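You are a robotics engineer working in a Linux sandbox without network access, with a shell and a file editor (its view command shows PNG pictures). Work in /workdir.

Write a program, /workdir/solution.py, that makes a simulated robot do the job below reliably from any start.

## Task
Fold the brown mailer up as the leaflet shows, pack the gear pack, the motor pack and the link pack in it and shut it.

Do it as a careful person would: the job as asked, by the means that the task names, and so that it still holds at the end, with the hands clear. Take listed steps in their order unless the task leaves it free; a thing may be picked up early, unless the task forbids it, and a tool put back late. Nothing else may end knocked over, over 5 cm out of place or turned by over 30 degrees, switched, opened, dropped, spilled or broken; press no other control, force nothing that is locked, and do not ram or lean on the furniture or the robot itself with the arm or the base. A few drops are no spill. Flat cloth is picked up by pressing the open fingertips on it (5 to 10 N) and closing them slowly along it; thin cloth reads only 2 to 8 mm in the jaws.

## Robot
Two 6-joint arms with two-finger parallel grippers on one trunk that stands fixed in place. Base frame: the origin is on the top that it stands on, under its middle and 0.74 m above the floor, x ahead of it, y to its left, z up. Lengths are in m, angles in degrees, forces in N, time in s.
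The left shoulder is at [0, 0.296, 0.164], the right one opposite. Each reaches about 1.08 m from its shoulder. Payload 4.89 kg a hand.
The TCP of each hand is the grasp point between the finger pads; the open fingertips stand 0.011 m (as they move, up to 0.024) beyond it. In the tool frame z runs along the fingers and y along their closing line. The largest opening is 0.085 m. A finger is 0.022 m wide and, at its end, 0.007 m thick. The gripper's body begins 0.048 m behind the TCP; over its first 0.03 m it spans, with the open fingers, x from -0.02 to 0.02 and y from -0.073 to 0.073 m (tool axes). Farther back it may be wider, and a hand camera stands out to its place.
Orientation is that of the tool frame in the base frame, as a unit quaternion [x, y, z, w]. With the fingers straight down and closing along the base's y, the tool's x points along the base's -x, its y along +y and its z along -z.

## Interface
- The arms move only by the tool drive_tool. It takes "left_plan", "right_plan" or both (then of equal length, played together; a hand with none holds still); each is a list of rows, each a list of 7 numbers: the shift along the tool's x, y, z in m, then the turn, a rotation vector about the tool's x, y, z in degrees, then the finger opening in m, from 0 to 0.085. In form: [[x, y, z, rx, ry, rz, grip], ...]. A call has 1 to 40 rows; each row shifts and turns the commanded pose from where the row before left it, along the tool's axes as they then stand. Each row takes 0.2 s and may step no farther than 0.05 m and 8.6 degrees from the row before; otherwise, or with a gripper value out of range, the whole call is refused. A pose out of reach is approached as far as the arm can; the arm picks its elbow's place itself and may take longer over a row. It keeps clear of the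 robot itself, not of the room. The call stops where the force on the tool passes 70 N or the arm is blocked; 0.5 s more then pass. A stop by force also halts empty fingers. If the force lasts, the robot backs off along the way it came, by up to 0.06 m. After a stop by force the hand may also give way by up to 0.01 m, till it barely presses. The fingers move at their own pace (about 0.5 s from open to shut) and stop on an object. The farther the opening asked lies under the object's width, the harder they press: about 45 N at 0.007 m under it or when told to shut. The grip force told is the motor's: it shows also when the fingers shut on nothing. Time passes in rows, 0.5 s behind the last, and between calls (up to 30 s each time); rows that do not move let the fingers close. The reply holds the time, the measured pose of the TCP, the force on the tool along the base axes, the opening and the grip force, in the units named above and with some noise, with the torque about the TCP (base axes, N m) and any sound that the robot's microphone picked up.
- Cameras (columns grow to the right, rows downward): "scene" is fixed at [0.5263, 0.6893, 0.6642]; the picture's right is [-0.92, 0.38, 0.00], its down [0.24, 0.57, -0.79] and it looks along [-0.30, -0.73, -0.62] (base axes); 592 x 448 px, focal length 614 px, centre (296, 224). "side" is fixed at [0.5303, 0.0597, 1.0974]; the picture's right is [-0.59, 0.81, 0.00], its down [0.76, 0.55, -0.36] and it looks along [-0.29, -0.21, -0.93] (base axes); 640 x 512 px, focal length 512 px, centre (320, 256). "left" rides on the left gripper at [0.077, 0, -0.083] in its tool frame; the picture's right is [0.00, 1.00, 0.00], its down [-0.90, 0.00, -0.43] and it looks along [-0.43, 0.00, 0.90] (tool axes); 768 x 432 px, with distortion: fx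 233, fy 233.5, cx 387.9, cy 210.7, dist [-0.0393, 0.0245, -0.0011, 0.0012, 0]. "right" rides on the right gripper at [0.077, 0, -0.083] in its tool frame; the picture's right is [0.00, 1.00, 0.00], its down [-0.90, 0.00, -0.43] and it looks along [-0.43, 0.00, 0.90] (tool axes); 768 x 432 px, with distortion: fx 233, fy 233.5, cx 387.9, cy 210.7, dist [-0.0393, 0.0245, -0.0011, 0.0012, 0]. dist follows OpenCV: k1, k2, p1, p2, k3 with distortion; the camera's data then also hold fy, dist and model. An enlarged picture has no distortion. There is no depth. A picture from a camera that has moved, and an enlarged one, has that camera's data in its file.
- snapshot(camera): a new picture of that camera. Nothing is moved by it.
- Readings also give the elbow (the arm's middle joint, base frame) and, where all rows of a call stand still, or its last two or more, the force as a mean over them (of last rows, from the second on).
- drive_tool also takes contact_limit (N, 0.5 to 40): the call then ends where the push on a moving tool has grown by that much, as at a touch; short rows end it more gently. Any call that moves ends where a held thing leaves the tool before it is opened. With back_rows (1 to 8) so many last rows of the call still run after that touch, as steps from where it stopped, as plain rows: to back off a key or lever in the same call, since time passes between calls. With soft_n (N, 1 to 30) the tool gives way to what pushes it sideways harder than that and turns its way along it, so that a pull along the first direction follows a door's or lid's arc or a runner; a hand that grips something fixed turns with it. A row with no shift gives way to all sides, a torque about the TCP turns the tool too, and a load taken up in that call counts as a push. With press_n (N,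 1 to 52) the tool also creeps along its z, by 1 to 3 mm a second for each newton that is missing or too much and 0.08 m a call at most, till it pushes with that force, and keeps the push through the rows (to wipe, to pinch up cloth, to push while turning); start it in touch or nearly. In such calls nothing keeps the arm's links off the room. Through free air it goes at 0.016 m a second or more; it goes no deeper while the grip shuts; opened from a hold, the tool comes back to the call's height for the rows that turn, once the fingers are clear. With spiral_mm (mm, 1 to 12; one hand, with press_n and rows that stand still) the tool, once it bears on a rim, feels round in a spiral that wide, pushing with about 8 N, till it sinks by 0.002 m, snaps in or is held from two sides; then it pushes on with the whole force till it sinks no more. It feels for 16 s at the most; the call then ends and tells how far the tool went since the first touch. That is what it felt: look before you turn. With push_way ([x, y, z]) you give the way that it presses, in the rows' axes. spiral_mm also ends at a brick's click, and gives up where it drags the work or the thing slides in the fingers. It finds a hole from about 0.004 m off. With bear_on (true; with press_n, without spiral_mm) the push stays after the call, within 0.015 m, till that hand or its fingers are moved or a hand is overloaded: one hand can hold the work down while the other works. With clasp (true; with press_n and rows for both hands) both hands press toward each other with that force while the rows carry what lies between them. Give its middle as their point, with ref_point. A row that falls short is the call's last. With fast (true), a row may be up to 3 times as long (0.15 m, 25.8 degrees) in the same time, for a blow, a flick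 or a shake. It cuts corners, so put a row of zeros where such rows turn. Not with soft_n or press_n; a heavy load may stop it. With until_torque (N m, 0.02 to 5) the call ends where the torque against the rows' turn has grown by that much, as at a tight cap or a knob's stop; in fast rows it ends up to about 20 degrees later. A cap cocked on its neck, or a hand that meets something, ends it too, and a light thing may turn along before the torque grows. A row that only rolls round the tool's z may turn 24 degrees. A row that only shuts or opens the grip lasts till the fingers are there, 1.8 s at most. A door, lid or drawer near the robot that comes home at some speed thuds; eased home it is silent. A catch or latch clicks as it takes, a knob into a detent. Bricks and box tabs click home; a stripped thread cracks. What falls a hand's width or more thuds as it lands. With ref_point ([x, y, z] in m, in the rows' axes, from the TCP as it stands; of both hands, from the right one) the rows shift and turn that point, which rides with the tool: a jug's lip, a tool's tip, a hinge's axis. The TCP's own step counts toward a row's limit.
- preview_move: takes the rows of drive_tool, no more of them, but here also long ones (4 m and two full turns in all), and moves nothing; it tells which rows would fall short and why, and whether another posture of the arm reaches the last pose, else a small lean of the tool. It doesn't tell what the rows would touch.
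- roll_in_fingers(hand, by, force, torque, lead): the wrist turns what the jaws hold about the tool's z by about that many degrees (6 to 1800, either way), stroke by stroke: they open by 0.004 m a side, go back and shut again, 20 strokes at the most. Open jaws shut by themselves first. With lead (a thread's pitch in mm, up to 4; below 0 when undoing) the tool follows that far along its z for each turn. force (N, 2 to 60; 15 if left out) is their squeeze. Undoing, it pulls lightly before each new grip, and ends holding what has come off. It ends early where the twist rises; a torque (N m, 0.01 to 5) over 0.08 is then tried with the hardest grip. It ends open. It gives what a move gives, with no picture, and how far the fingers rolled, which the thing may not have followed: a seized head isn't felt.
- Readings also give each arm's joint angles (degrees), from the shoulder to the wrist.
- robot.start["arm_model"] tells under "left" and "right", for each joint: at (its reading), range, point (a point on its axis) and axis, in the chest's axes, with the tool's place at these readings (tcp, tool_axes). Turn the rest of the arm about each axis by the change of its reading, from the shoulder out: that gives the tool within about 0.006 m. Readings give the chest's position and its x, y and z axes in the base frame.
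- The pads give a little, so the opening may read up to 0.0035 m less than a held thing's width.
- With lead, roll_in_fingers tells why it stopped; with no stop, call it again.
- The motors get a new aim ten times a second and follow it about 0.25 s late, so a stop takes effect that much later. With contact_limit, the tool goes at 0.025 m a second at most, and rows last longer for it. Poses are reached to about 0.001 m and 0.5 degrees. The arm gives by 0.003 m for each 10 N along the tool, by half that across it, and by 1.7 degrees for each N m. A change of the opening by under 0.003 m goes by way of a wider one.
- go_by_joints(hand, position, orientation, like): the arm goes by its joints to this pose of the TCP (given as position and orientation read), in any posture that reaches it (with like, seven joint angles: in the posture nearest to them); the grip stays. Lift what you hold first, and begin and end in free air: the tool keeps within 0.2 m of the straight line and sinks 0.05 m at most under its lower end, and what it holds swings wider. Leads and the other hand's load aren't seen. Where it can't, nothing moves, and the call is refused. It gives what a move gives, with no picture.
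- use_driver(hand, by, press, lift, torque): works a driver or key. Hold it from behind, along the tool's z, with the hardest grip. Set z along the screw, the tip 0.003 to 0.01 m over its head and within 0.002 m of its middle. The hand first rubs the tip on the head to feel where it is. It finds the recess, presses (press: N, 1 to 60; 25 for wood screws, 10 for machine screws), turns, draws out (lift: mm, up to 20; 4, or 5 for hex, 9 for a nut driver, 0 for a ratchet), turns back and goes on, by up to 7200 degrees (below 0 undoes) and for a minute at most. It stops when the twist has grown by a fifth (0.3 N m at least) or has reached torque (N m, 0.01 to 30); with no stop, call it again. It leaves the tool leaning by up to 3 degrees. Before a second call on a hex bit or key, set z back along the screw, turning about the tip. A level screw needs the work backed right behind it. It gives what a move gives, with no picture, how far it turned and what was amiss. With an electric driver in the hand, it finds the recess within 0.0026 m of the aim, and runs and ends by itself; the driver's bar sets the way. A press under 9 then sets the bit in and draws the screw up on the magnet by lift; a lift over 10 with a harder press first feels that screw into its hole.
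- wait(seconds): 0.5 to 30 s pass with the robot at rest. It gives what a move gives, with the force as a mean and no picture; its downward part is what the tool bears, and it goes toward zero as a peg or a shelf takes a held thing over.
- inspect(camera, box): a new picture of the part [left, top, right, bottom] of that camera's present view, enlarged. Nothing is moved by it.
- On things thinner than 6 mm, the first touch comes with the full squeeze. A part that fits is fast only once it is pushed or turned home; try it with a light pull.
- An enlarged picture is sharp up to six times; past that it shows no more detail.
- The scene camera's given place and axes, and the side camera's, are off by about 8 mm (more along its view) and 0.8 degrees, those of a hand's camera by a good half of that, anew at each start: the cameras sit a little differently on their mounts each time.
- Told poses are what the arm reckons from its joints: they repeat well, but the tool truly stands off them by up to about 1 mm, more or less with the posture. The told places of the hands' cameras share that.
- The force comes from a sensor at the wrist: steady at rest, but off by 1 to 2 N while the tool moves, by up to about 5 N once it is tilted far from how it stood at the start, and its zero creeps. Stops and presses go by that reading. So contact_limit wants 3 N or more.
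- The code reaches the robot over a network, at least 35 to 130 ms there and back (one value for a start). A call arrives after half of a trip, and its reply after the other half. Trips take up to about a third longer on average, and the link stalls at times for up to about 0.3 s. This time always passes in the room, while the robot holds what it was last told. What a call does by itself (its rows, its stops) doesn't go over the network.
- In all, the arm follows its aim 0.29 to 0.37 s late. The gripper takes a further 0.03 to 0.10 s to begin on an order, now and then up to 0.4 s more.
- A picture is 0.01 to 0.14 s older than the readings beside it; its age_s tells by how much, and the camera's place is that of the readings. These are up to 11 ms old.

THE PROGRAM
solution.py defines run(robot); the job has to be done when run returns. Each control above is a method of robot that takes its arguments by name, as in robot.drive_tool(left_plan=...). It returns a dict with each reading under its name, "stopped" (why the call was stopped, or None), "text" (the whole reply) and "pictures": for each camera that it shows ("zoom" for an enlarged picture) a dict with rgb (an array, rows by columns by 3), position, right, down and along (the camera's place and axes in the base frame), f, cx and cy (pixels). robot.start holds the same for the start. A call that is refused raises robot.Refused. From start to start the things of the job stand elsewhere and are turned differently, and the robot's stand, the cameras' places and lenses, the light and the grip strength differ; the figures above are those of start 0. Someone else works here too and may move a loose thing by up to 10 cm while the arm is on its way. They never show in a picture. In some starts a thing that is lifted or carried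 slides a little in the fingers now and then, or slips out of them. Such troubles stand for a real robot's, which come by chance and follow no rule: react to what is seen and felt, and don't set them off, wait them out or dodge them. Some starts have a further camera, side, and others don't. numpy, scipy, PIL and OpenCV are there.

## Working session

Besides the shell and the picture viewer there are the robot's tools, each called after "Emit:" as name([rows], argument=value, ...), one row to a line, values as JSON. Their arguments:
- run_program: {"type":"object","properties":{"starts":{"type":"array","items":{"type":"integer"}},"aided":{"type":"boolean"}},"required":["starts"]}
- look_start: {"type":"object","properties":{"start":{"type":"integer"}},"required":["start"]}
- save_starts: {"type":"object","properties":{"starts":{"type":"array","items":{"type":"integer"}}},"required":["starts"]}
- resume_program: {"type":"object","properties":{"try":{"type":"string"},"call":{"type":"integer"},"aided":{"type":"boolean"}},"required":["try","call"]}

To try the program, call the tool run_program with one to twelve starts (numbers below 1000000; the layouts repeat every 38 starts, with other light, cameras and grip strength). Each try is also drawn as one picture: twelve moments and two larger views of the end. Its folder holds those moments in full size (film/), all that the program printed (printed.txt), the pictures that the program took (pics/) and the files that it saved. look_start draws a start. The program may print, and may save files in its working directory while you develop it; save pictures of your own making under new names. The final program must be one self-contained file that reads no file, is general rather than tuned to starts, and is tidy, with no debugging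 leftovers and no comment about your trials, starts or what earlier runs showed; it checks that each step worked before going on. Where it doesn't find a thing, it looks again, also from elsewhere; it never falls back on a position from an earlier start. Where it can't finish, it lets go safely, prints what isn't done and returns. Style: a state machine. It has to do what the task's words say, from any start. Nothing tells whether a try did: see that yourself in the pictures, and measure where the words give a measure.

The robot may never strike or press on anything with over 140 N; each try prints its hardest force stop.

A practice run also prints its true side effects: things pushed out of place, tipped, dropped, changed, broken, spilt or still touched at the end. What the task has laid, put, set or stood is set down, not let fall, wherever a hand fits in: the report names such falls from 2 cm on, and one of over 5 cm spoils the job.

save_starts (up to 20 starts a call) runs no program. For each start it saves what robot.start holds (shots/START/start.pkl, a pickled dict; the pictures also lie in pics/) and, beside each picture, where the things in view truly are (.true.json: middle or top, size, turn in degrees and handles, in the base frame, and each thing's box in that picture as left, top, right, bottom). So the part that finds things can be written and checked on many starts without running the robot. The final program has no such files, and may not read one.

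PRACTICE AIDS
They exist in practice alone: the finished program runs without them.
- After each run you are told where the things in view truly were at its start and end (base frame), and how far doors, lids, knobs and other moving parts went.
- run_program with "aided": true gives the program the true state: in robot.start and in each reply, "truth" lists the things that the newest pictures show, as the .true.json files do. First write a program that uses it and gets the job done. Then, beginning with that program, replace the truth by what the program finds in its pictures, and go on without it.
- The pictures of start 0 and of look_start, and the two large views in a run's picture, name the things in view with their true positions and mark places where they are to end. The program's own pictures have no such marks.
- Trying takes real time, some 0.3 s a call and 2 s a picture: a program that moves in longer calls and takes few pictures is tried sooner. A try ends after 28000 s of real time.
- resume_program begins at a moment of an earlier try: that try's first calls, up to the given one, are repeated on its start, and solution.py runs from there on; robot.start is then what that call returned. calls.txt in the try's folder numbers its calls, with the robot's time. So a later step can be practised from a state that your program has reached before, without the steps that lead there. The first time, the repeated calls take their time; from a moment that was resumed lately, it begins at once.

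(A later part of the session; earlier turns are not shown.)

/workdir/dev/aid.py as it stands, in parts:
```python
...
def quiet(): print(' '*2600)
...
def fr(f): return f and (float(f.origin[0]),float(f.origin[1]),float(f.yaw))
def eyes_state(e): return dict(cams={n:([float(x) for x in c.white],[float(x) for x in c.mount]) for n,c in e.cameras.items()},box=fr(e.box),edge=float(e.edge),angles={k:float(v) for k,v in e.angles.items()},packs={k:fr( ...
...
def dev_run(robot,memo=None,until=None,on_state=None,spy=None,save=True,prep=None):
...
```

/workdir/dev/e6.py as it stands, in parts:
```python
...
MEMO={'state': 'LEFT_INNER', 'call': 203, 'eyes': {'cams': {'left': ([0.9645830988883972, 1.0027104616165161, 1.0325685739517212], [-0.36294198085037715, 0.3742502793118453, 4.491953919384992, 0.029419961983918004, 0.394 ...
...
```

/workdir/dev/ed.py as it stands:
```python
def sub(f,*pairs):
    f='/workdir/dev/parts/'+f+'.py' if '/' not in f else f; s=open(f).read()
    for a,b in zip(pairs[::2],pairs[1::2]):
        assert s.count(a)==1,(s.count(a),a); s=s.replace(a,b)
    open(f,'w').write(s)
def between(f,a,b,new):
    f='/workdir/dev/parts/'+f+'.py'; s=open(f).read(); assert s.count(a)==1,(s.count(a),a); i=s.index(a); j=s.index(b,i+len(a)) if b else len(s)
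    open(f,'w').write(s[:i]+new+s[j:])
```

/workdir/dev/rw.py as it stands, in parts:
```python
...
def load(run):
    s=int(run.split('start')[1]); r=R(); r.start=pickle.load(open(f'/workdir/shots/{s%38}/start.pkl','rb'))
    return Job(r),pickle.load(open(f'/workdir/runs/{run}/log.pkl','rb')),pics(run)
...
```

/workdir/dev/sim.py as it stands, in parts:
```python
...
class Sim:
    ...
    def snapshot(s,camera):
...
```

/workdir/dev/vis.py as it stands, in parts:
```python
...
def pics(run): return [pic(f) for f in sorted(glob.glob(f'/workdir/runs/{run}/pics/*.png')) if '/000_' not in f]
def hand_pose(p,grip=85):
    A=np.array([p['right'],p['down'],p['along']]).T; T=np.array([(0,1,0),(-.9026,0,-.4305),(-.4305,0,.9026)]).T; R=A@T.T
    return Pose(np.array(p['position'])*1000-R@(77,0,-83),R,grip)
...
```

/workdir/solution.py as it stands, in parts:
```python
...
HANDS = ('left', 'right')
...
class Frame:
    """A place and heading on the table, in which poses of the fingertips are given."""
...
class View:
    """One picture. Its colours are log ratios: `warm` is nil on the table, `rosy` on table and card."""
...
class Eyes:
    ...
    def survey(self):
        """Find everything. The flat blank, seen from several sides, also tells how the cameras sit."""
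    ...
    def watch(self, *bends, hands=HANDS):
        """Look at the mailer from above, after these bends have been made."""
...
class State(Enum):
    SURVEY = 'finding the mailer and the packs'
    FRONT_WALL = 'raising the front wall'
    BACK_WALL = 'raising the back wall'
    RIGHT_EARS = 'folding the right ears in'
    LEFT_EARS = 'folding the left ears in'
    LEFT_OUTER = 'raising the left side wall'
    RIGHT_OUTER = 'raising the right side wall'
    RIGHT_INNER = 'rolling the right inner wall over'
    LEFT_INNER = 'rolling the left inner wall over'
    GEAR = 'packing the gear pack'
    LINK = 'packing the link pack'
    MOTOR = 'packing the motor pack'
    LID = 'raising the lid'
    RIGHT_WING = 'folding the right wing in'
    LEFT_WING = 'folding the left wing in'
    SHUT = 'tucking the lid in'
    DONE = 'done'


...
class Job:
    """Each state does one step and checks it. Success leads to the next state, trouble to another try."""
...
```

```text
truly, parts that move: brown mailer right inner wall turns from 90 (shut) to 0 (open) degrees: 0 at the start, -0.5 to 120.1 on the way, 89.6 at the end; brown mailer right front ear turns from 90 (shut) to 0 (open) degrees: -0 at the start, -77.3 to 152.5 on the way, 89.6 at the end; brown mailer right wall top turns from 90 (shut) to 0 (open) degrees: 0 at the start, 0 to 90.2 on the way, 89.9 at the end; brown mailer right outer wall turns from 90 (shut) to 0 (open) degrees: -0 at the start, -0.1 to 90.4 on the way, 89.6 at the end; brown mailer left front ear turns from 90 (shut) to 0 (open) degrees: -0 at the start, -77.3 to 150.8 on the way, 89.6 at the end; brown mailer front wall turns from 90 (shut) to 0 (open) degrees: 0 at the start, 0 to 161.1 on the way, 90.6 at the end; brown mailer right back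 ear turns from 90 (shut) to 0 (open) degrees: 0 at the start, -77.3 to 148.1 on the way, 89.6 at the end; brown mailer left outer wall turns from 90 (shut) to 0 (open) degrees: 0 at the start, -0.1 to 90.4 on the way, 89.6 at the end
The mailer is folded, packed and shut.

start 230: the program ran to its end; ended at 669 s after 333 calls; force stops 0; side effects: none; picture: runs/035_start230/film.png
truly, at the start (base frame, m): brown mailer middle [0.269, -0.121, 0.002], turned 61.0 degrees; gear pack middle [0.325, -0.42, 0.008], turned 124.0 degrees; brown mailer inside top [0.265, -0.119, 0.003], turned 61.0 degrees; motor pack middle [0.302, 0.248, 0.009], turned -108.0 degrees; link pack middle [0.061, 0.281, 0.008], turned 122.0 degrees; brown mailer right inner wall middle [0.376, 0.076, 0.002], turned to 0.0 degrees (shut 90.0, open 0.0); brown mailer right wall top middle [0.357, 0.042, 0.002], turned to 0.0 degrees (shut 90.0, open 0.0); brown mailer right front ear middle [0.423, -0.051, 0.002], turned to -0.0 degrees (shut 90.0, open 0.0); brown mailer right outer wall middle [0.338, 0.007, 0.002], turned to -0.0 degrees (shut 90.0, open 0.0); brown mailer left front ear middle [0.294, -0.288, 0.002], turned to -0.0 degrees (shut 90.0, open 0.0); brown mailer front wall middle [0.359, -0.17, 0.002], turned to 0.0 degrees (shut 90.0, open 0.0)
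truly, at the end (base frame, m): brown mailer middle [0.331, -0.001, 0.002], turned -89.0 degrees; gear pack middle [0.336, -0.055, 0.011], turned -179.0 degrees; brown mailer inside top [0.335, -0.001, 0.003], turned -89.0 degrees; motor pack middle [0.337, 0.002, 0.012], turned 2.0 degrees; link pack middle [0.334, 0.056, 0.011], turned -178.0 degrees; brown mailer right wall top middle [0.333, -0.107, 0.075], turned to 89.4 degrees (shut 90.0, open 0.0); brown mailer left wall top middle [0.329, 0.104, 0.074], turned to 92.3 degrees (shut 90.0, open 0.0); brown mailer right lid wing middle [0.335, -0.097, 0.047], turned to 92.1 degrees (shut 90.0, open 0.0); brown mailer left lid wing middle [0.331, 0.095, 0.047], turned to 91.2 degrees (shut 90.0, open 0.0); brown mailer right front ear middle [0.298, -0.107, 0.036], turned to 89.6 degrees (shut 90.0, open 0.0); brown mailer right outer wall middle [0.333, -0.11, 0.038], turned to 89.6 degrees (shut 90.0, open 0.0); brown mailer left outer wall middle [0.329, 0.107, 0.038], turned to 89.6 degrees (shut 90.0, open 0.0); brown mailer left front ear middle [0.293, 0.103, 0.036], turned to 89.6 degrees (shut 90.0, open 0.0); brown mailer right inner wall middle [0.333, -0.103, 0.039], turned to 90.1 degrees (shut 90.0, open 0.0); brown mailer left inner wall middle [0.329, 0.1, 0.038], turned to 87.1 degrees (shut 90.0, open 0.0); brown mailer left back ear middle [0.366, 0.104, 0.037], turned to 89.6 degrees (shut 90.0, open 0.0)
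truly, parts that move: brown mailer right inner wall turns from 90 (shut) to 0 (open) degrees: 0 at the start, -0.6 to 121.4 on the way, 90.1 at the end; brown mailer right wall top turns from 90 (shut) to 0 (open) degrees: 0 at the start, 0 to 90.6 on the way, 89.4 at the end; brown mailer right front ear turns from 90 (shut) to 0 (open) degrees: -0 at the start, -76.6 to 148.6 on the way, 89.6 at the end; brown mailer right outer wall turns from 90 (shut) to 0 (open) degrees: -0 at the start, -0.1 to 90.4 on the way, 89.6 at the end; brown mailer left front ear turns from 90 (shut) to 0 (open) degrees: -0 at the start, -76.6 to 150.8 on the way, 89.6 at the end; brown mailer front wall turns from 90 (shut) to 0 (open) degrees: 0 at the start, 0 to 160.9 on the way, 90.9 at the end; brown mailer left outer wall turns from 90 (shut) to 0 (open) degrees: 0 at the start, -0.1 to 90.4 on the way, 89.6 at the end; brown mailer left wall top turns from 90 (shut) to 0 (open) degrees: 0 at the start, 0 to 92.9 on the way, 92.3 at the end
Trouble with packing the motor pack: stopped in row 6 (left hand): the held thing left the tool; the commanded pose is now the measured one
The mailer is folded, packed and shut.

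start 231: the program ran to its end; ended at 396 s after 213 calls; force stops 1, the hardest at 70 N; side effects: none; picture: runs/035_start231/film.png
truly, at the start (base frame, m): brown mailer middle [0.23, -0.068, 0.002], turned 83.0 degrees; gear pack middle [0.27, -0.521, 0.008], turned 146.0 degrees; brown mailer inside top [0.226, -0.067, 0.003], turned 83.0 degrees; motor pack middle [0.301, 0.298, 0.009], turned 148.0 degrees; link pack middle [0.035, 0.201, 0.008], turned -28.0 degrees; brown mailer left front ear middle [0.315, -0.214, 0.002], turned to -0.0 degrees (shut 90.0, open 0.0); brown mailer right front ear middle [0.348, 0.054, 0.002], turned to -0.0 degrees (shut 90.0, open 0.0); brown mailer front wall middle [0.332, -0.08, 0.002], turned to 0.0 degrees (shut 90.0, open 0.0); brown mailer left wall top middle [0.208, -0.251, 0.002], turned to 0.0 degrees (shut 90.0, open 0.0); brown mailer left inner wall middle [0.203, -0.29, 0.002], turned to 0.0 degrees (shut 90.0, open 0.0); brown mailer left outer wall middle [0.213, -0.212, 0.002], turned to 0.0 degrees (shut 90.0, open 0.0)
truly, at the end (base frame, m): brown mailer middle [0.563, 0.032, -0.633], turned -99.0 degrees; gear pack middle [0.27, -0.521, 0.008], turned 146.0 degrees; brown mailer inside top [0.559, 0.032, -0.633], turned -99.0 degrees; motor pack middle [0.375, 0.399, 0.009], turned 90.0 degrees; link pack middle [0.035, 0.201, 0.008], turned -28.0 degrees
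truly, parts that move: brown mailer left front ear turns from 90 (shut) to 0 (open) degrees: -0 at the start, -76 to 150.5 on the way, 89.5 at the end; brown mailer right front ear turns from 90 (shut) to 0 (open) degrees: -0 at the start, -76 to 150.5 on the way, 89.6 at the end; brown mailer front wall turns from 90 (shut) to 0 (open) degrees: 0 at the start, 0 to 160.7 on the way, 91 at the end; brown mailer left wall top turns from 90 (shut) to 0 (open) degrees: 0 at the start, 0 to 92.1 on the way, 70.6 at the end; brown mailer left inner wall turns from 90 (shut) to 0 (open) degrees: 0 at the start, -0.3 to 92.9 on the way, 81.5 at the end; brown mailer left outer wall turns from 90 (shut) to 0 (open) degrees: 0 at the start, -0.1 to 90.3 on the way, 88.1 at the end; brown mailer right inner wall turns from 90 (shut) to 0 (open) degrees: 0 at the start, -0.3 to 119.9 on the way, 90.6 at the end; brown mailer right wall top turns from 90 (shut) to 0 (open) degrees: 0 at the start, 0 to 89.2 on the way, 88.8 at the end
Trouble with rolling the left inner wall over: stopped in row 2 (right hand): the force on the tool passed its limit at 70 N (the readings are from after the stop); the commanded pose is now the measured one
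Trouble with rolling the left inner wall over: the mailer does not look as it should
Trouble with rolling the left inner wall over: the mailer does not look as it should
Trouble with rolling the left inner wall over: the mailer does not look as it should
Not done: rolling the left inner wall over, packing the gear pack, packing the link pack, packing the motor pack, raising the lid, folding the right wing in, folding the left wing in, tucking the lid in

start 232: the program ran to its end; ended at 589 s after 313 calls; force stops 0; side effects: none; picture: runs/035_start232/film.png
truly, at the start (base frame, m): brown mailer middle [0.347, -0.074, 0.002], turned 79.0 degrees; gear pack middle [0.334, -0.423, 0.008], turned 169.0 degrees; brown mailer inside top [0.343, -0.073, 0.003], turned 79.0 degrees; motor pack middle [0.355, 0.314, 0.009], turned -117.0 degrees; link pack middle [0.085, 0.157, 0.008], turned -122.0 degrees; brown mailer right front ear middle [0.473, 0.04, 0.002], turned to -0.0 degrees (shut 90.0, open 0.0); brown mailer left front ear middle [0.422, -0.225, 0.002], turned to -0.0 degrees (shut 90.0, open 0.0); brown mailer right inner wall middle [0.39, 0.147, 0.002], turned to 0.0 degrees (shut 90.0, open 0.0); brown mailer right wall top middle [0.382, 0.108, 0.002], turned to 0.0 degrees (shut 90.0, open 0.0); brown mailer right outer wall middle [0.375, 0.069, 0.002], turned to -0.0 degrees (shut 90.0, open 0.0); brown mailer left wall top middle [0.312, -0.255, 0.002], turned to 0.0 degrees (shut 90.0, open 0.0); brown mailer left outer wall middle [0.32, -0.216, 0.002], turned to 0.0 degrees (shut 90.0, open 0.0); brown mailer left inner wall middle [0.305, -0.294, 0.002], turned to 0.0 degrees (shut 90.0, open 0.0); brown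 mailer front wall middle [0.448, -0.093, 0.002], turned to 0.0 degrees (shut 90.0, open 0.0); brown mailer right back ear middle [0.273, 0.078, 0.002], turned to 0.0 degrees (shut 90.0, open 0.0); brown mailer left back ear middle [0.222, -0.187, 0.002], turned to 0.0 degrees (shut 90.0, open 0.0)
truly, at the end (base frame, m): brown mailer middle [0.325, -0.006, 0.002], turned -87.0 degrees; gear pack middle [0.331, -0.058, 0.011], turned -177.0 degrees; brown mailer inside top [0.329, -0.006, 0.003], turned -87.0 degrees; motor pack middle [0.329, -0.002, 0.012], turned 3.0 degrees; link pack middle [0.327, 0.052, 0.011], turned 3.0 degrees; brown mailer right wall top middle [0.33, -0.111, 0.075], turned to 88.3 degrees (shut 90.0, open 0.0); brown mailer left wall top middle [0.32, 0.099, 0.074], turned to 92.5 degrees (shut 90.0, open 0.0); brown mailer right lid wing middle [0.331, -0.102, 0.046], turned to 91.5 degrees (shut 90.0, open 0.0); brown mailer left lid wing middle [0.322, 0.09, 0.046], turned to 92.3 degrees (shut 90.0, open 0.0); brown mailer right front ear middle [0.294, -0.113, 0.036], turned to 89.6 degrees (shut 90.0, open 0.0); brown mailer right outer wall middle [0.33, -0.114, 0.038], turned to 89.6 degrees (shut 90.0, open 0.0); brown mailer left outer wall middle [0.32, 0.103, 0.038], turned to 89.6 degrees (shut 90.0, open 0.0); brown mailer right inner wall middle [0.33, -0.107, 0.039], turned to 91.2 degrees (shut 90.0, open 0.0); brown mailer left front ear middle [0.284, 0.097, 0.036], turned to 89.6 degrees (shut 90.0, open 0.0); brown mailer left inner wall middle [0.32, 0.095, 0.038], turned to 86.9 degrees (shut 90.0, open 0.0); brown mailer left back ear middle [0.356, 0.101, 0.037], turned to 89.6 degrees (shut 90.0, open 0.0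)
truly, parts that move: brown mailer right front ear turns from 90 (shut) to 0 (open) degrees: -0 at the start, -75.7 to 149.5 on the way, 89.6 at the end; brown mailer left front ear turns from 90 (shut) to 0 (open) degrees: -0 at the start, -75.7 to 150.7 on the way, 89.6 at the end; brown mailer right inner wall turns from 90 (shut) to 0 (open) degrees: 0 at the start, -0.5 to 121.1 on the way, 91.2 at the end; brown mailer right wall top turns from 90 (shut) to 0 (open) degrees: 0 at the start, 0 to 89.5 on the way, 88.3 at the end; brown mailer right outer wall turns from 90 (shut) to 0 (open) degrees: -0 at the start, -0.1 to 90.4 on the way, 89.6 at the end; brown mailer left wall top turns from 90 (shut) to 0 (open) degrees: 0 at the start, 0 to 93 on the way, 92.5 at the end; brown mailer left outer wall turns from 90 (shut) to 0 (open) degrees: 0 at the start, -0.1 to 90.4 on the way, 89.6 at the end; brown mailer left inner wall turns from 90 (shut) to 0 (open) degrees: 0 at the start, -0.3 to 109 on the way, 86.9 at the end
The mailer is folded, packed and shut.
```

View /workdir/runs/035_start231/film.png

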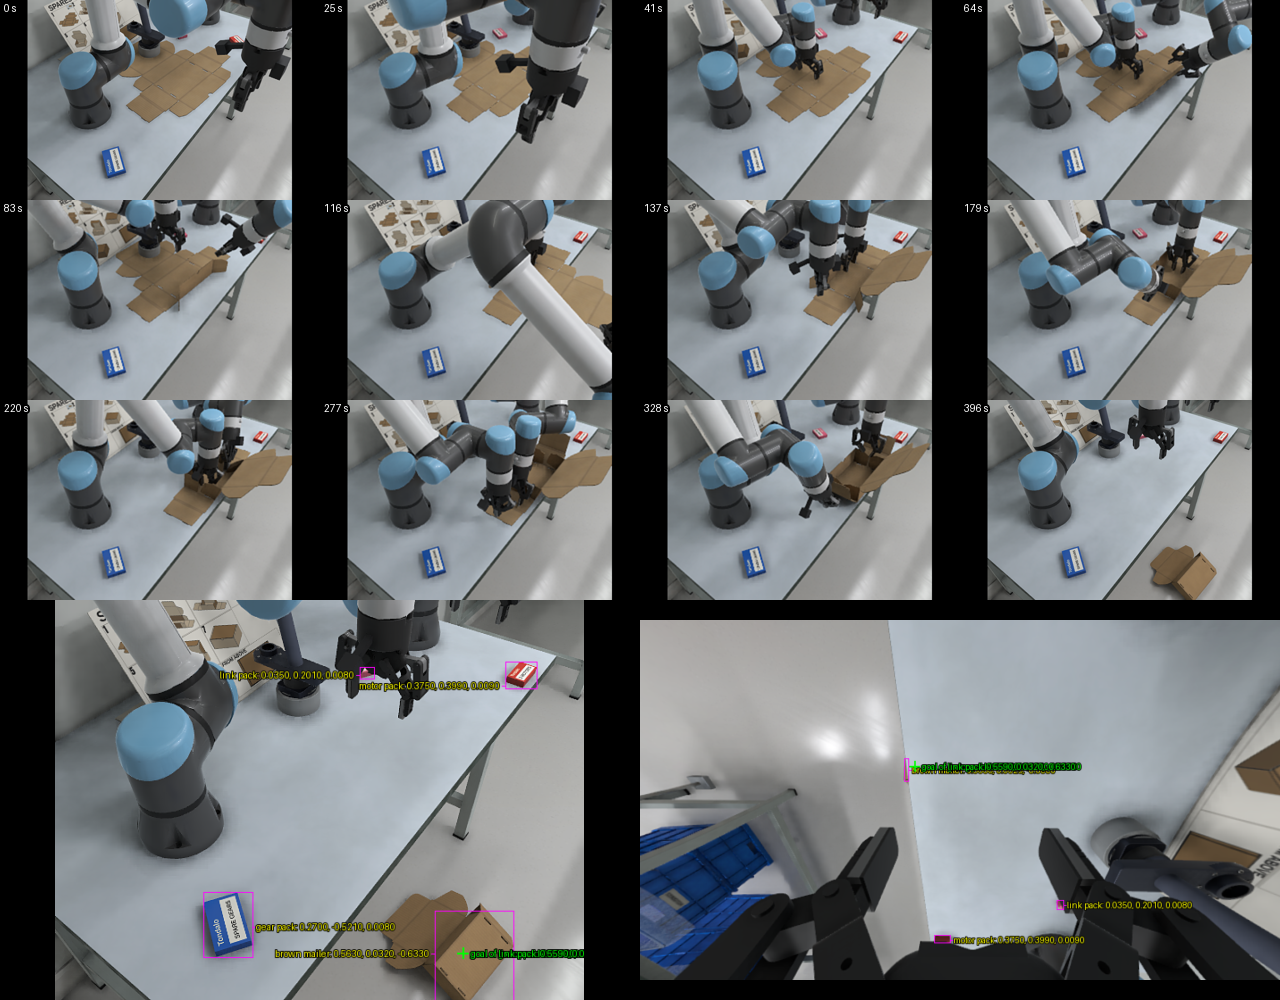

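```bash
cd /workdir; ls runs/035_start231 runs/035_start231/film; ls runs/035_start231/pics | tail -24 | tr '\n' ' '; tail -32 runs/035_start231/calls.txt | cut -c1-200
```

```text
runs/035_start231:
calls.txt
film
film.png
pics
printed.txt
solution.py

runs/035_start231/film:
00_0s.png
01_25s.png
02_41s.png
03_64s.png
04_83s.png
05_116s.png
06_137s.png
07_179s.png
08_220s.png
09_277s.png
10_328s.png
11_396s.png
162_left.json 162_left.png 163_right.json 163_right.png 188_left.json 188_left.png 189_right.json 189_right.png 215_left.json 215_left.png 216_right.json 216_right.png 231_left.json 231_left.png 232_right.json 232_right.png 239_left.json 239_left.png 240_right.json 240_right.png 246_left.json 246_left.png 247_right.json 247_right.png 182 359.8 s drive_tool
183 361.5 s drive_tool
184 363.4 s drive_tool
185 365.1 s drive_tool
186 368.4 s drive_tool
187 370.5 s drive_tool
188 371.4 s drive_tool
189 372.5 s drive_tool
190 374.0 s drive_tool
191 375.5 s drive_tool
192 377.3 s drive_tool
193 379.4 s drive_tool
194 379.5 s snapshot
195 379.5 s snapshot
196 380.7 s drive_tool
197 381.7 s drive_tool
198 382.6 s drive_tool
199 383.5 s drive_tool
200 385.7 s drive_tool
201 385.7 s snapshot
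202 385.8 s snapshot
203 387.0 s drive_tool
204 387.9 s drive_tool
205 388.8 s drive_tool
206 389.7 s drive_tool
207 391.9 s drive_tool
208 391.9 s snapshot
209 392.0 s snapshot
210 393.1 s drive_tool
211 394.0 s drive_tool
212 394.9 s drive_tool
213 395.9 s drive_tool
```

View /workdir/runs/035_start257/film.png

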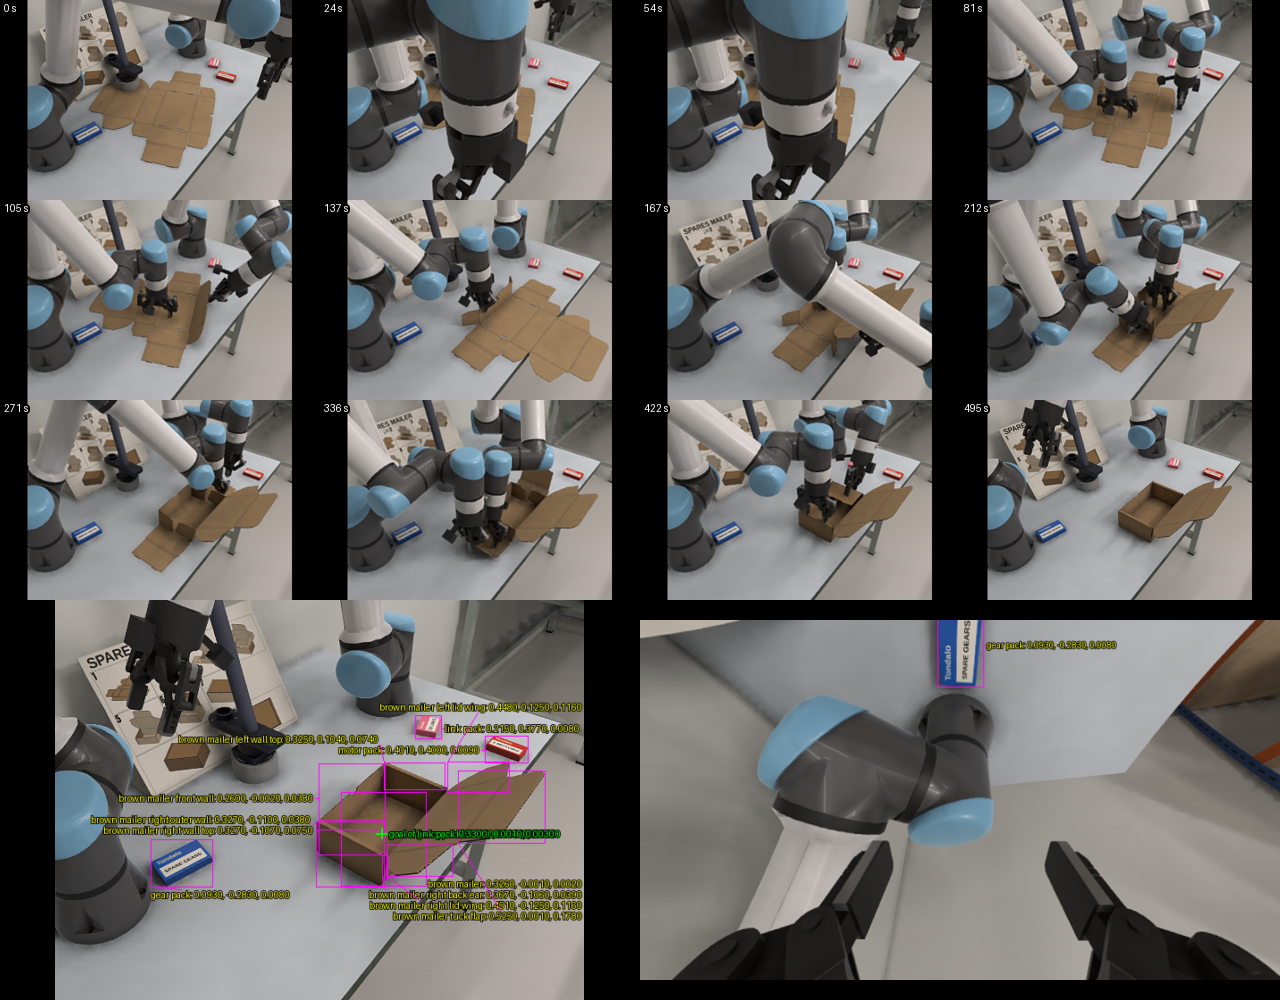

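```bash
cd /workdir && cat dev/rw.py dev/mk dev/loc.py; sed -n 150,182p runs/035_start231/calls.txt | tr '\n' ';'; ls runs/035_start231/pics | grep png | tr '\n' ' '; cat runs/035_start231/pics/215_left.json; r=$(ls -d runs/034_* | head -1); n=$(grep '== LEFT_INNER' $r/printed.txt | awk '{print $3}'); W=170 dev/g $(basename $r) $n $((n+24))
```

```text
"""replay watches offline: rw.py run [indices to draw]"""
import sys; sys.path.insert(0,'/workdir/dev')
from vis import *
exec(open('/workdir/dev/aid.py').read())
class R: pass
def load(run):
    s=int(run.split('start')[1]); r=R(); r.start=pickle.load(open(f'/workdir/shots/{s%38}/start.pkl','rb'))
    return Job(r),pickle.load(open(f'/workdir/runs/{run}/log.pkl','rb')),pics(run)
def view(e,L,ps,i):
    P=L['looks'][i][1]; v=View(ps[i],e.cameras[ps[i]['name']],P and Pose(*P)); v.rgb=ps[i]['rgb']; return v
def truth(L,i):
    T=L['looks'][i][2]; return tframe(T['brown mailer']),{k:T.get(tname(k),{}).get('now',0) for k in PANELS if k!='floor'}
def short(n): return ''.join(w[0] for w in tname(n).split()).upper()
def replay(J,L,ps,w,creases=None):
    k,st,cr,kw=L['watch'][w]; e=J.eyes; set_eyes(e,st); n=len(kw.get('hands',HANDS)); cr=creases or cr
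    V=[view(e,L,ps,i) for i in range(k,k+n)]; e.look_from=lambda *a,**k:V
    try: e.watch(*[Bend(*c[:2]) for c in cr],**kw)
    except Trouble as t: print(t)
    if 'brown mailer' in L['looks'][k][2]:
        B,A=truth(L,k+n-1); print(w,B.to_local(e.box.origin)[:2].round(1),round(wrap(e.box.yaw-B.yaw),1),*[f'{short(c)}={e.angles[c]:.0f}/{A[c]:.0f}' for c in A if abs(e.angles[c]-A[c])>7 or c in[x[0] for x in cr]])
    return V
if __name__=='__main__':
    J,L,ps=load(sys.argv[1]); ims=[]
    for w in map(int,sys.argv[2:]):
        V=replay(J,L,ps,w); e=J.eyes
        ims+=[overlay(v,[e.box.to_base(p) for p in mailer_shape(e.angles)],k=2)[250:,330:1230] for v in V]
    sheet(ims)
#!/usr/bin/env python3
# dev/mk RUN STATE [nth] < body : builds a resume experiment with MEMO defined
import sys,pickle,os
L=[m for m in pickle.load(open(f'/workdir/runs/{sys.argv[1]}/log.pkl','rb'))['states'] if m['state']==sys.argv[2]][int(sys.argv[3]) if len(sys.argv)>3 else 0]
open('/workdir/dev/e6.py','w').write('inf=np.inf\nMEMO='+repr(L)+'\n'+sys.stdin.read())
os.system('/workdir/dev/build dev/e6.py'); print('call',L['call'])
"""local harness"""
import sys,glob; sys.path.insert(0,'/workdir/dev')
import sim as S
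from sim import Sim,things
for _f in sorted(glob.glob('/workdir/dev/parts/[a-h]_*.py')): exec(compile(open(_f).read(),_f,'exec'),globals())
exec(open('/workdir/dev/aid.py').read(),globals())
def resume(f,log=True,start=6,edge=.43,**k):
    s=Sim(start,edge=edge,**k); s.load(f); spy=Spy(s,log); rig=Rig(spy); F=Closer(rig); F.box=spy.frame()
    for h in HANDS: rig.aim[h]=rig.aim[h]._replace(grip=s.g[h]*1000)
    if log: spy.after=s.report
    return s,spy,rig,F
import mujoco
class Geo:
    """static clearance queries in the planning model"""
    def __init__(g,box):
        g.s=s=Sim(6,place=(box.origin[0]/1000,box.origin[1]/1000,box.yaw),edge=.49); s.nopacks(); g.rig=Rig(s); g.box=box
        g.hg={h:[i for i in range(s.m.ngeom) if s.m.geom(i).name.split()[0]==h and s.m.geom_contype[i]>1] for h in HANDS}
    def card(g,**A):
        for n,a in A.items():
            for k,m in enumerate(g.s.names):
                if m.replace(' ','_').endswith(n): g.s.d.qpos[g.s.qa[k]]=np.radians(a)
    def hand(g,h,P):
        d=g.s.d; d.joint(h).qpos[:3]=P.p/1000; d.joint(h).qpos[3:]=Rotation.from_matrix(P.R).as_quat(scalar_first=True); q=S.g2q(P.grip/1000)
        for k in 'ab': d.joint(h+k+'1').qpos[0]=q; d.joint(h+k+'2').qpos[0]=-q
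    def cloud(g,i):
        if not hasattr(g,'cl'): list(g.s.faces()); g.cl={}
        if i not in g.cl:
            v,f,_=g.s.hull[i]; P=[]
            for t in f:
                n=int(max(np.linalg.norm(v[t]-v[np.roll(t,1)],axis=1))/.006)+1
                P+=[(a*v[t[0]]+b*v[t[1]]+(n-a-b)*v[t[2]])/n for a in range(n+1) for b in range(n+1-a)]
            P=np.array(P); _,k=np.unique(np.round(P/.004),axis=0,return_index=True); g.cl[i]=np.vstack([v,P[k]])
        return g.cl[i]
    def gap(g,h,names,skip=()):
        s=g.s; mujoco.mj_kinematics(s.m,s.d); best=(60,'')
        ids=[i for i in g.hg[h] if s.m.geom(i).name.split()[1][:3] not in skip]
        P=np.vstack([g.cloud(i)@s.d.geom_xmat[i].reshape(3,3).T+s.d.geom_xpos[i] for i in ids])*1000; who=np.concatenate([[i]*len(g.cloud(i)) for i in ids])
        for n in names:
            if n=='table': d=P[:,2]; w=who
            else:
                p=[p for p in S.PAN if p[0]==n][0]; B=s.d.body(n); L=(P-B.xpos*1000)@B.xmat.reshape(3,3)+(*(p[2] or (0,0)),0); V=np.array(p[4],float)
                k=(np.abs(L[:,2])<25)&(L[:,:2]>V.min(0)-25).all(1)&(L[:,:2]<V.max(0)+25).all(1); L=L[k]; w=who[k]
                if not len(L): continue
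                E=np.roll(V,-1,0)-V; N=np.c_[E[:,1],-E[:,0]]/np.linalg.norm(E,axis=1)[:,None]; N*=np.sign(((V-V.mean(0))*N).sum(1))[:,None]
                o=np.maximum((L[:,:2]@N.T-(V*N).sum(1)).max(1),0); d=np.hypot(o,np.maximum(np.abs(L[:,2])-1.5,0))
            k=d.argmin(); best=min(best,(round(float(d[k]),1),s.m.geom(w[k]).name.split()[1]+'|'+n))
        return best
    def arms(g,poses):
        q={h:g.rig.arms[h].inverse(P) for h,P in poses.items()}
        r=min(g.rig.arms[h].room(q[h]) for h in q)
        if len(q)==2 and r>-99: r=min(r,min(segment_gap(a,b) for a in g.rig.arms['left'].links(q['left'])[4:] for b in g.rig.arms['right'].links(q['right'])[4:]))
        return r
150 307.3 s drive_tool;151 308.3 s drive_tool;152 309.7 s drive_tool;153 311.8 s drive_tool;154 311.9 s snapshot;155 311.9 s snapshot;156 313.6 s drive_tool;157 314.5 s drive_tool;158 322.4 s drive_tool;159 324.0 s drive_tool;160 325.7 s drive_tool;161 328.4 s drive_tool;162 330.1 s drive_tool;163 333.2 s drive_tool;164 335.4 s drive_tool;165 337.3 s drive_tool;166 338.4 s drive_tool;167 340.1 s drive_tool;168 341.1 s drive_tool;169 342.5 s drive_tool;170 344.4 s drive_tool;171 345.7 s drive_tool;172 347.4 s drive_tool;173 349.2 s drive_tool;174 350.7 s drive_tool;175 351.6 s drive_tool;176 352.5 s drive_tool;177 353.9 s drive_tool;178 356.8 s drive_tool;179 356.9 s snapshot;180 356.9 s snapshot;181 358.6 s drive_tool;182 359.8 s drive_tool;000_left.png 000_right.png 000_scene.png 000_side.png 002_left.png 003_right.png 006_left.png 007_right.png 009_left.png 010_right.png 014_left.png 027_left.png 030_left.png 031_right.png 036_left.png 064_left.png 065_right.png 074_left.png 095_left.png 096_right.png 116_left.png 117_right.png 136_left.png 137_right.png 162_left.png 163_right.png 188_left.png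 189_right.png 215_left.png 216_right.png 231_left.png 232_right.png 239_left.png 240_right.png 246_left.png 247_right.png {"position": [0.2946, 0.257, 0.3103], "right": [1.0, 0.0009, 0.0008], "down": [0.0005, -0.9006, 0.4346], "along": [0.0011, -0.4346, -0.9006], "f": 233.0, "cx": 387.9, "cy": 210.7, "fy": 233.5, "dist": [-0.0393, 0.0245, -0.0011, 0.0012, 0], "model": "radial", "age_s": 0.127}174 356s hold_down R(106.5,-0.6,105.7) F(0,-1,-0) w60 |
175 357s hold_down R(106.4,-0.8,78.0) F(0,-0,0) w60 |
176 358s hold_down R(105.8,-0.1,76.0) F(1,-2,16) w63 | ROW=90
177 360s roll_side L(-238.3,20.6,65.9) F(-2,-0,-0) w0 |
178 362s roll_side L(-226.4,20.7,57.9) F(-3,-1,-1) w52 |
179 365s roll_side L(-85.9,21.3,64.1) F(-2,-1,0) w53 | LFE=90 LIW=38 LWT=58 LOW=90 LBE=90
180 368s roll_side L(-96.1,20.4,17.3) F(2,1,4) w28 | brown(312,3,2,-89,0) LIW=63 LWT=98
181 370s roll_side L(-105.3,20.3,17.8) F(-4,1,7) w9 | brown(312,4,2,-89,0) LIW=109 LWT=71 ROW=90
182 371s roll_side L(-103.3,20.6,16.5) F(-1,0,-0) w14 | LIW=102 LWT=78
183 373s roll_side L(-103.7,20.3,38.2) F(1,2,-1) w14 | LIW=100 LWT=79
184 374s let_go R(105.2,-1.2,98.7) F(1,-1,0) w60 stopped in row 2 (right hand): the held thing left the tool; the commanded pose is now the |
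185 375s let_go R(104.0,-1.0,151.0) F(1,-1,-1) w60 |
186 376s seat_side L(-105.6,20.4,38.0) F(1,3,-0) w10 | brown(312,2,2,-89,0)
187 378s seat_side L(-105.2,19.9,29.9) F(1,2,3) w10 heard: click, click | brown(312,3,2,-89,0) LIW=98 LWT=83
188 379s seat_side L(-105.2,20.3,21.8) F(0,-1,23) w10 | brown(311,3,2,-89,0) LIW=91 LWT=89
189 381s seat_side L(-105.1,19.3,19.7) F(-4,0,50) w10 | LIW=86 LWT=95
190 383s leave_side L(-104.9,19.9,21.6) F(1,1,17) w26 |
191 384s let_go L(-105.0,18.8,145.7) F(1,2,-1) w26 | LWT=94 LOW=90
192 385s _settle L(-105.0,19.8,150.8) F(0,2,-1) w26 |
193 388s look_from L(-177.7,-22.9,220.1) F(-0,0,0) w85 R(178.9,-29.3,219.8) F(1,-1,0) w85 |
 SEE (311,2,271.0) q=0.80 err(0.5,-0.1,-0.0) RBE=81/90 RFE=86/90 RWT=90/93 RIW=90/86 LBE=82/90 LFE=85/90 LOW=90/90 LWT=90/94 LIW=90/86
== GEAR 195
196 390s make_way L(-445.0,235.5,319.3) F(-0,-0,-0) w85 |
197 393s look_in R(-0.0,54.9,149.9) F(0,-1,-0) w85 |
```

```bash
cd /workdir && sed -n 1,60p dev/vis.py; ls runs/035_start257/pics | grep png | tr '\n' ' '; grep snapshot runs/035_start257/calls.txt | tail -12| tr '\n' ';'; sed -n 225,260p runs/035_start257/calls.txt | tr '\n' ';'
```

```text
"""offline vision harness"""
import sys,glob,json,pickle; sys.path.insert(0,'/workdir/dev')
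for _f in sorted(glob.glob('/workdir/dev/parts/[a-h]_*.py')): exec(compile(open(_f).read(),_f,'exec'),globals())
np.set_printoptions(precision=2,suppress=True,linewidth=220)
def things(s):
    th={}
    for f in glob.glob(f'/workdir/shots/{s%38}/pics/*.true.json'):
        for t in json.load(open(f))['things']: th[t['name']]=t
    return th
def tframe(t): return Frame(t['centre'][0]*1000,t['centre'][1]*1000,t['yaw'])
def pic(f):
    d=json.load(open(f[:-4]+'.json')); d['rgb']=cv2.imread(f)[...,::-1].copy(); d['name']=f[:-4].split('_')[-1]; d['file']=f; return d
def pics(run): return [pic(f) for f in sorted(glob.glob(f'/workdir/runs/{run}/pics/*.png')) if '/000_' not in f]
def hand_pose(p,grip=85):
    A=np.array([p['right'],p['down'],p['along']]).T; T=np.array([(0,1,0),(-.9026,0,-.4305),(-.4305,0,.9026)]).T; R=A@T.T
    return Pose(np.array(p['position'])*1000-R@(77,0,-83),R,grip)
def mkviews(ps,cams,grip=85):
    out=[]
    for p in ps:
        v=View(p,cams.setdefault(p['name'],Camera()),hand_pose(p,grip) if p['name'] in HANDS else None); v.rgb=p['rgb']; out.append(v)
    return out
def overlay(v,solids,match=None,k=1):
    im=cv2.resize(v.rgb[...,::-1].copy(),None,fx=k,fy=k,interpolation=cv2.INTER_CUBIC)
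    h=cv2.resize(v.hidden.astype(np.uint8),None,fx=k,fy=k)>0; im[h]=im[h]*0.7+(60,0,40)
    for s in solids:
        P=np.vstack([np.linspace(a,b,6) for a,b in zip(s,np.roll(s,-1,0))]); cv2.polylines(im,[np.rint((np.clip(v.project(P),-3e3,3e3)+.5)*k*8-4).astype(np.int32)],True,(0,255,0),1,cv2.LINE_AA,3)
    if match is not None:
        for e in match[2]: cv2.circle(im,tuple(np.rint((e+.5)*k-.5).astype(int)),1,(0,0,255),-1)
    return im
def sheet(ims,cols=2,f='/tmp/a.png'):
    ims=list(ims); ims+=[ims[0]*0]*(-len(ims)%cols); cv2.imwrite(f,np.vstack([np.hstack(ims[i:i+cols]) for i in range(0,len(ims),cols)]))
000_left.png 000_right.png 000_scene.png 000_side.png 002_left.png 003_right.png 006_left.png 007_right.png 009_left.png 010_right.png 014_left.png 027_left.png 028_right.png 030_left.png 031_right.png 035_left.png 049_left.png 052_left.png 053_right.png 058_left.png 086_left.png 087_right.png 096_left.png 116_left.png 117_right.png 136_left.png 137_right.png 157_left.png 158_right.png 190_left.png 191_right.png 215_left.png 216_right.png 241_left.png 242_right.png 265_left.png 266_right.png 269_right.png 271_right.png 127 265.1 s snapshot;128 265.2 s snapshot;156 319.8 s snapshot;157 319.9 s snapshot;179 361.7 s snapshot;180 361.8 s snapshot;203 410.1 s snapshot;204 410.1 s snapshot;225 444.9 s snapshot;226 445.0 s snapshot;229 449.8 s snapshot;231 453.4 s snapshot;225 444.9 s snapshot;226 445.0 s snapshot;227 447.3 s drive_tool;228 449.7 s drive_tool;229 449.8 s snapshot;230 453.3 s drive_tool;231 453.4 s snapshot;232 454.9 s drive_tool;233 456.8 s drive_tool;234 458.1 s drive_tool;235 460.1 s drive_tool;236 462.8 s drive_tool;237 464.5 s drive_tool;238 465.7 s drive_tool;239 469.3 s drive_tool;240 471.0 s drive_tool;241 471.9 s drive_tool;242 473.9 s drive_tool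;243 475.9 s drive_tool;244 476.8 s drive_tool;245 477.7 s drive_tool;246 479.0 s drive_tool;247 479.9 s drive_tool;248 480.9 s drive_tool;249 482.0 s drive_tool;250 483.3 s drive_tool;251 485.9 s drive_tool;252 486.9 s drive_tool;253 487.8 s drive_tool;254 488.8 s drive_tool;255 489.9 s drive_tool;256 491.1 s drive_tool;257 492.0 s drive_tool;258 492.9 s drive_tool;259 493.9 s drive_tool;260 494.8 s drive_tool;
```

```bash
cd /workdir && cat > dev/mku <<'EOF'
#!/usr/bin/env python3
# dev/mku RUN call STATE < body : resume experiment for an unaided run (memo rebuilt from its pictures)
import sys,os; sys.path.insert(0,'/workdir/dev')
from vis import *
exec(open('/workdir/dev/aid.py').read())
run,call,state=sys.argv[1],int(sys.argv[2]),sys.argv[3]
class R: pass
s=int(run.split('start')[1]); r=R(); r.start=pickle.load(open(f'/workdir/shots/{s%38}/start.pkl','rb')); J=Job(r); e=J.eyes
snaps=[int(l.split()[0]) for l in open(f'/workdir/runs/{run}/calls.txt') if 'snapshot' in l]; ps=pics(run); assert len(ps)==len(snaps)
def vs(ii): return [View(ps[i],e.cameras[ps[i]['name']],hand_pose(ps[i])) for i in ii]
it=iter([(0,1),(2,3),(4,5)]); e.look_from=lambda *a,**k:vs(next(it)); e.survey(); print('survey',fr(e.box),e.edge,{k:fr(v) for k,v in e.packs.items()})
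if state!='FRONT_WALL':
    M=[m for m in pickle.load(open('/workdir/runs/034_start53/log.pkl','rb'))['states'] if m['state']==state][0]
    e.angles=M['eyes']['angles']
    if state!='BACK_WALL': e.box=Frame(*M['eyes']['box'])
k=max(i for i,c in enumerate(snaps) if c<=call); e.look_from=lambda *a,**kw:vs((k-1,k)); e.watch(); print(fr(e.box),{k:round(v) for k,v in e.angles.items()})
open('/workdir/dev/e6.py','w').write('inf=np.inf\nMEMO='+repr(dict(state=state,call=call,eyes=eyes_state(e),grips={h:85. for h in HANDS}))+'\n'+sys.stdin.read())
os.system('/workdir/dev/build dev/e6.py')
EOF
chmod +x dev/mku; cp solution.py dev/final_035.py
dev/mku 035_start231 180 LEFT_INNER <<'EOF'
def run(robot):
    def prep(job,spy):
        def after():
            if 3<=spy.k<=8: spy.r.snapshot(camera='right'); spy.r.snapshot(camera='left')
        spy.k=0
        d=spy.drive_tool
        def d2(**k):
            spy.k+=1; r=d(**k); print('      R',np.array(r['right_position'])*1000,r['right_ft_force'],r['right_ft_torque'],r['right_width'], r['text'][:600] if 'limit' in (r['stopped'] or '') else '')
            return r
        spy.drive_tool=d2
    try: dev_run(robot,MEMO,'GEAR',prep=prep)
    finally: quiet()
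EOF
```

```text
1887 solution.py
survey (230.16324585134612, -69.26209910184473, 83.1942880846702) 414 {'gear': (270.693625498008, -524.90796812749, 146.07114654767435), 'link': (33.97641509433962, 200.7679245283019, 150.9822133630814), 'motor': (301.30232558139534, 297.77906976744185, 147.72233296148235)}
(340.7119425789922, 1.1714921100044833, 270.4635769999942) {'floor': 0, ('wall', 1): 81, ('wall', -1): 89, 'lid': -44, 'tuck': 1, ('ear', 1, 1): 80, ('ear', 1, -1): 85, ('outer', 1): 90, ('ridge', 1): 90, ('inner', 1): 90, ('wing', 1): 3, ('ear', -1, 1): 83, ('ear', -1, -1): 85, ('outer', -1): 36, ('ridge', -1): 15, ('inner', -1): 24, ('wing', -1): -3}
```

Emit:
resume_program(try="035_start231", call=180, aided=true)

```text
start 231: the program ran to its end; ended at 393 s after 25 calls; force stops 0; side effects: none; picture: runs/036_start231/film.png
truly, at the start (base frame, m): brown mailer middle [0.23, -0.068, 0.002], turned 83.0 degrees; gear pack middle [0.27, -0.521, 0.008], turned 146.0 degrees; brown mailer inside top [0.226, -0.067, 0.003], turned 83.0 degrees; motor pack middle [0.301, 0.298, 0.009], turned 148.0 degrees; link pack middle [0.035, 0.201, 0.008], turned -28.0 degrees; brown mailer left front ear middle [0.315, -0.214, 0.002], turned to -0.0 degrees (shut 90.0, open 0.0); brown mailer right front ear middle [0.348, 0.054, 0.002], turned to -0.0 degrees (shut 90.0, open 0.0); brown mailer front wall middle [0.332, -0.08, 0.002], turned to 0.0 degrees (shut 90.0, open 0.0); brown mailer left wall top middle [0.208, -0.251, 0.002], turned to 0.0 degrees (shut 90.0, open 0.0); brown mailer left inner wall middle [0.203, -0.29, 0.002], turned to 0.0 degrees (shut 90.0, open 0.0); brown mailer left outer wall middle [0.213, -0.212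, 0.002], turned to 0.0 degrees (shut 90.0, open 0.0)
truly, at the end (base frame, m): brown mailer middle [0.341, 0.001, 0.002], turned -90.0 degrees; gear pack middle [0.27, -0.521, 0.008], turned 146.0 degrees; brown mailer inside top [0.345, 0.001, 0.003], turned -90.0 degrees; motor pack middle [0.375, 0.399, 0.009], turned 90.0 degrees; link pack middle [0.035, 0.201, 0.008], turned -28.0 degrees; brown mailer right wall top middle [0.342, -0.104, 0.075], turned to 88.2 degrees (shut 90.0, open 0.0); brown mailer left wall top middle [0.341, 0.106, 0.074], turned to 92.7 degrees (shut 90.0, open 0.0); brown mailer left lid wing middle [0.464, 0.126, 0.116], turned to 0.1 degrees (shut 90.0, open 0.0); brown mailer right lid wing middle [0.465, -0.123, 0.116], turned to 0.2 degrees (shut 90.0, open 0.0); brown mailer right outer wall middle [0.342, -0.108, 0.038], turned to 89.6 degrees (shut 90.0, open 0.0); brown mailer right front ear middle [0.306, -0.104, 0.036], turned to 89.6 degrees (shut 90.0, open 0.0); brown mailer left outer wall middle [0.341, 0.11, 0.038], turned to 89.6 degrees (shut 90.0, open 0.0); brown mailer right inner wall middle [0.342, -0.1, 0.039], turned to 91.2 degrees (shut 90.0, open 0.0); brown mailer left front ear middle [0.305, 0.106, 0.036], turned to 89.6 degrees (shut 90.0, open 0.0); brown mailer left inner wall middle [0.341, 0.102, 0.038], turned to 86.7 degrees (shut 90.0, open 0.0); brown mailer right back ear middle [0.381, -0.104, 0.039], turned to 89.6 degrees (shut 90.0, open 0.0)
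truly, parts that move: brown mailer left front ear turns from 90 (shut) to 0 (open) degrees: -0 at the start, -76 to 150.5 on the way, 89.6 at the end; brown mailer right front ear turns from 90 (shut) to 0 (open) degrees: -0 at the start, -76 to 150.5 on the way, 89.6 at the end; brown mailer front wall turns from 90 (shut) to 0 (open) degrees: 0 at the start, 0 to 160.7 on the way, 91 at the end; brown mailer left wall top turns from 90 (shut) to 0 (open) degrees: 0 at the start, 0 to 92.9 on the way, 92.7 at the end; brown mailer left inner wall turns from 90 (shut) to 0 (open) degrees: 0 at the start, -0.3 to 109.9 on the way, 86.7 at the end; brown mailer left outer wall turns from 90 (shut) to 0 (open) degrees: 0 at the start, -0.1 to 90.3 on the way, 89.6 at the end; brown mailer right inner wall turns from 90 (shut) to 0 (open) degrees: 0 at the start, -0.3 to 119.9 on the way, 91.2 at the end; brown mailer right wall top turns from 90 (shut) to 0 (open) degrees: 0 at the start, 0 to 89.2 on the way, 88.2 at the end
```

```bash
cd /workdir && W=190 dev/g 036_start231 1 12; sed -n 181,192p runs/036_start231/calls.txt | tr '\n' ';'; sed -n 1,12p runs/036_start231/calls.txt | tr '\n' ';'; python3 - <<'EOF'
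import cv2,numpy as np
r='runs/035_start231/'
a=[cv2.imread(r+'pics/'+f+'.png') for f in('215_left','216_right','231_left','232_right')]
cv2.imwrite('/tmp/a.png',np.vstack([np.hstack(a[:2]),np.hstack(a[2:])]))
EOF
```

```text
3 359s d2 R(106.2,1.0,105.8) F(0,0,0) w60 | brown(341,2,2,-90,0) gear (270,-521,8,146,0) motor(375,399,9,90,0) link (35,201,8,-28,0) LIW=21 RWT=88 LWT=8 LFE=87 RFE=90 ROW=90 RIW=91 LOW=37 LB
 R [ 341.9 -104.2 124. ] [0.5, -0.1, 0.1] [0.02, 0.07, 0.01] 0.0605
4 360s d2 R(106.2,1.1,78.2) F(1,-0,0) w60 |
 R [ 342. -104.2 96.4] [-0.1, -0.6, 0.2] [0.1, 0.01, 0.03] 0.0605
5 362s d2 R(105.0,1.6,76.4) F(1,-2,16) w62 | ROW=90 RBE=90
 R [ 342.6 -103.1 94.3] [-1.6, -1.4, 15.7] [0.11, 0.22, 0.02] 0.0617
6 363s d2 L(-240.5,19.8,67.5) F(1,-1,-0) w0 |
 R [ 342.5 -103.1 94.3] [-1.7, -0.8, 15.8] [0.04, 0.2, 0.02] 0.0617
7 365s d2 L(-228.1,21.0,58.6) F(2,-1,0) w52 |
 R [ 342.6 -103.1 94.2] [-1.6, -1.4, 15.7] [0.12, 0.2, 0.03] 0.0617
8 368s d2 L(-88.4,21.6,63.8) F(-0,-1,2) w53 | LIW=39 LWT=59 LFE=90 LOW=90 LBE=90
 R [ 342.6 -103.1 94.3] [-2.1, -1.3, 15.9] [0.12, 0.12, 0.0] 0.0617
9 371s d2 L(-96.4,20.9,17.9) F(2,-0,0) w31 stopped in row 7 (left hand): the held thing left the tool; the commanded pose is now the | LIW=68 LWT=92 LOW=89
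 R [ 342.6 -103.3 94.2] [-1.6, -1.6, 15.6] [0.01, 0.18, 0.02] 0.0617
10 372s d2 L(-96.3,20.8,17.5) F(-0,-0,2) w28 | LIW=69
 R [ 342.6 -103.3 94.2] [-1.8, -2.0, 15.3] [0.07, 0.16, 0.02] 0.0617
11 374s d2 L(-105.1,21.4,17.9) F(-3,0,5) w9 | LIW=110 LWT=70 LOW=90
 R [ 342.6 -103.3 94.2] [-1.7, -1.5, 15.6] [0.05, 0.17, -0.01] 0.0617
12 375s d2 L(-103.7,21.3,16.6) F(0,-1,0) w14 | LIW=105 LWT=74
 R [ 342.7 -103.3 94.2] [-2.0, -1.7, 15.3] [0.07, 0.13, -0.02] 0.0617
181 357.0 s snapshot;182 357.1 s snapshot;183 358.6 s drive_tool;184 359.7 s drive_tool;185 361.5 s drive_tool;186 363.4 s drive_tool;187 365.2 s drive_tool;188 368.4 s drive_tool;189 370.7 s drive_tool;190 371.6 s drive_tool;191 373.5 s drive_tool;192 375.3 s drive_tool;1 4.0 s drive_tool;2 4.1 s snapshot;3 4.1 s snapshot;4 6.9 s drive_tool;5 7.0 s snapshot;6 7.0 s snapshot;7 9.6 s drive_tool;8 9.6 s snapshot;9 9.7 s snapshot;10 12.2 s drive_tool;11 14.1 s drive_tool;12 14.2 s snapshot;
```

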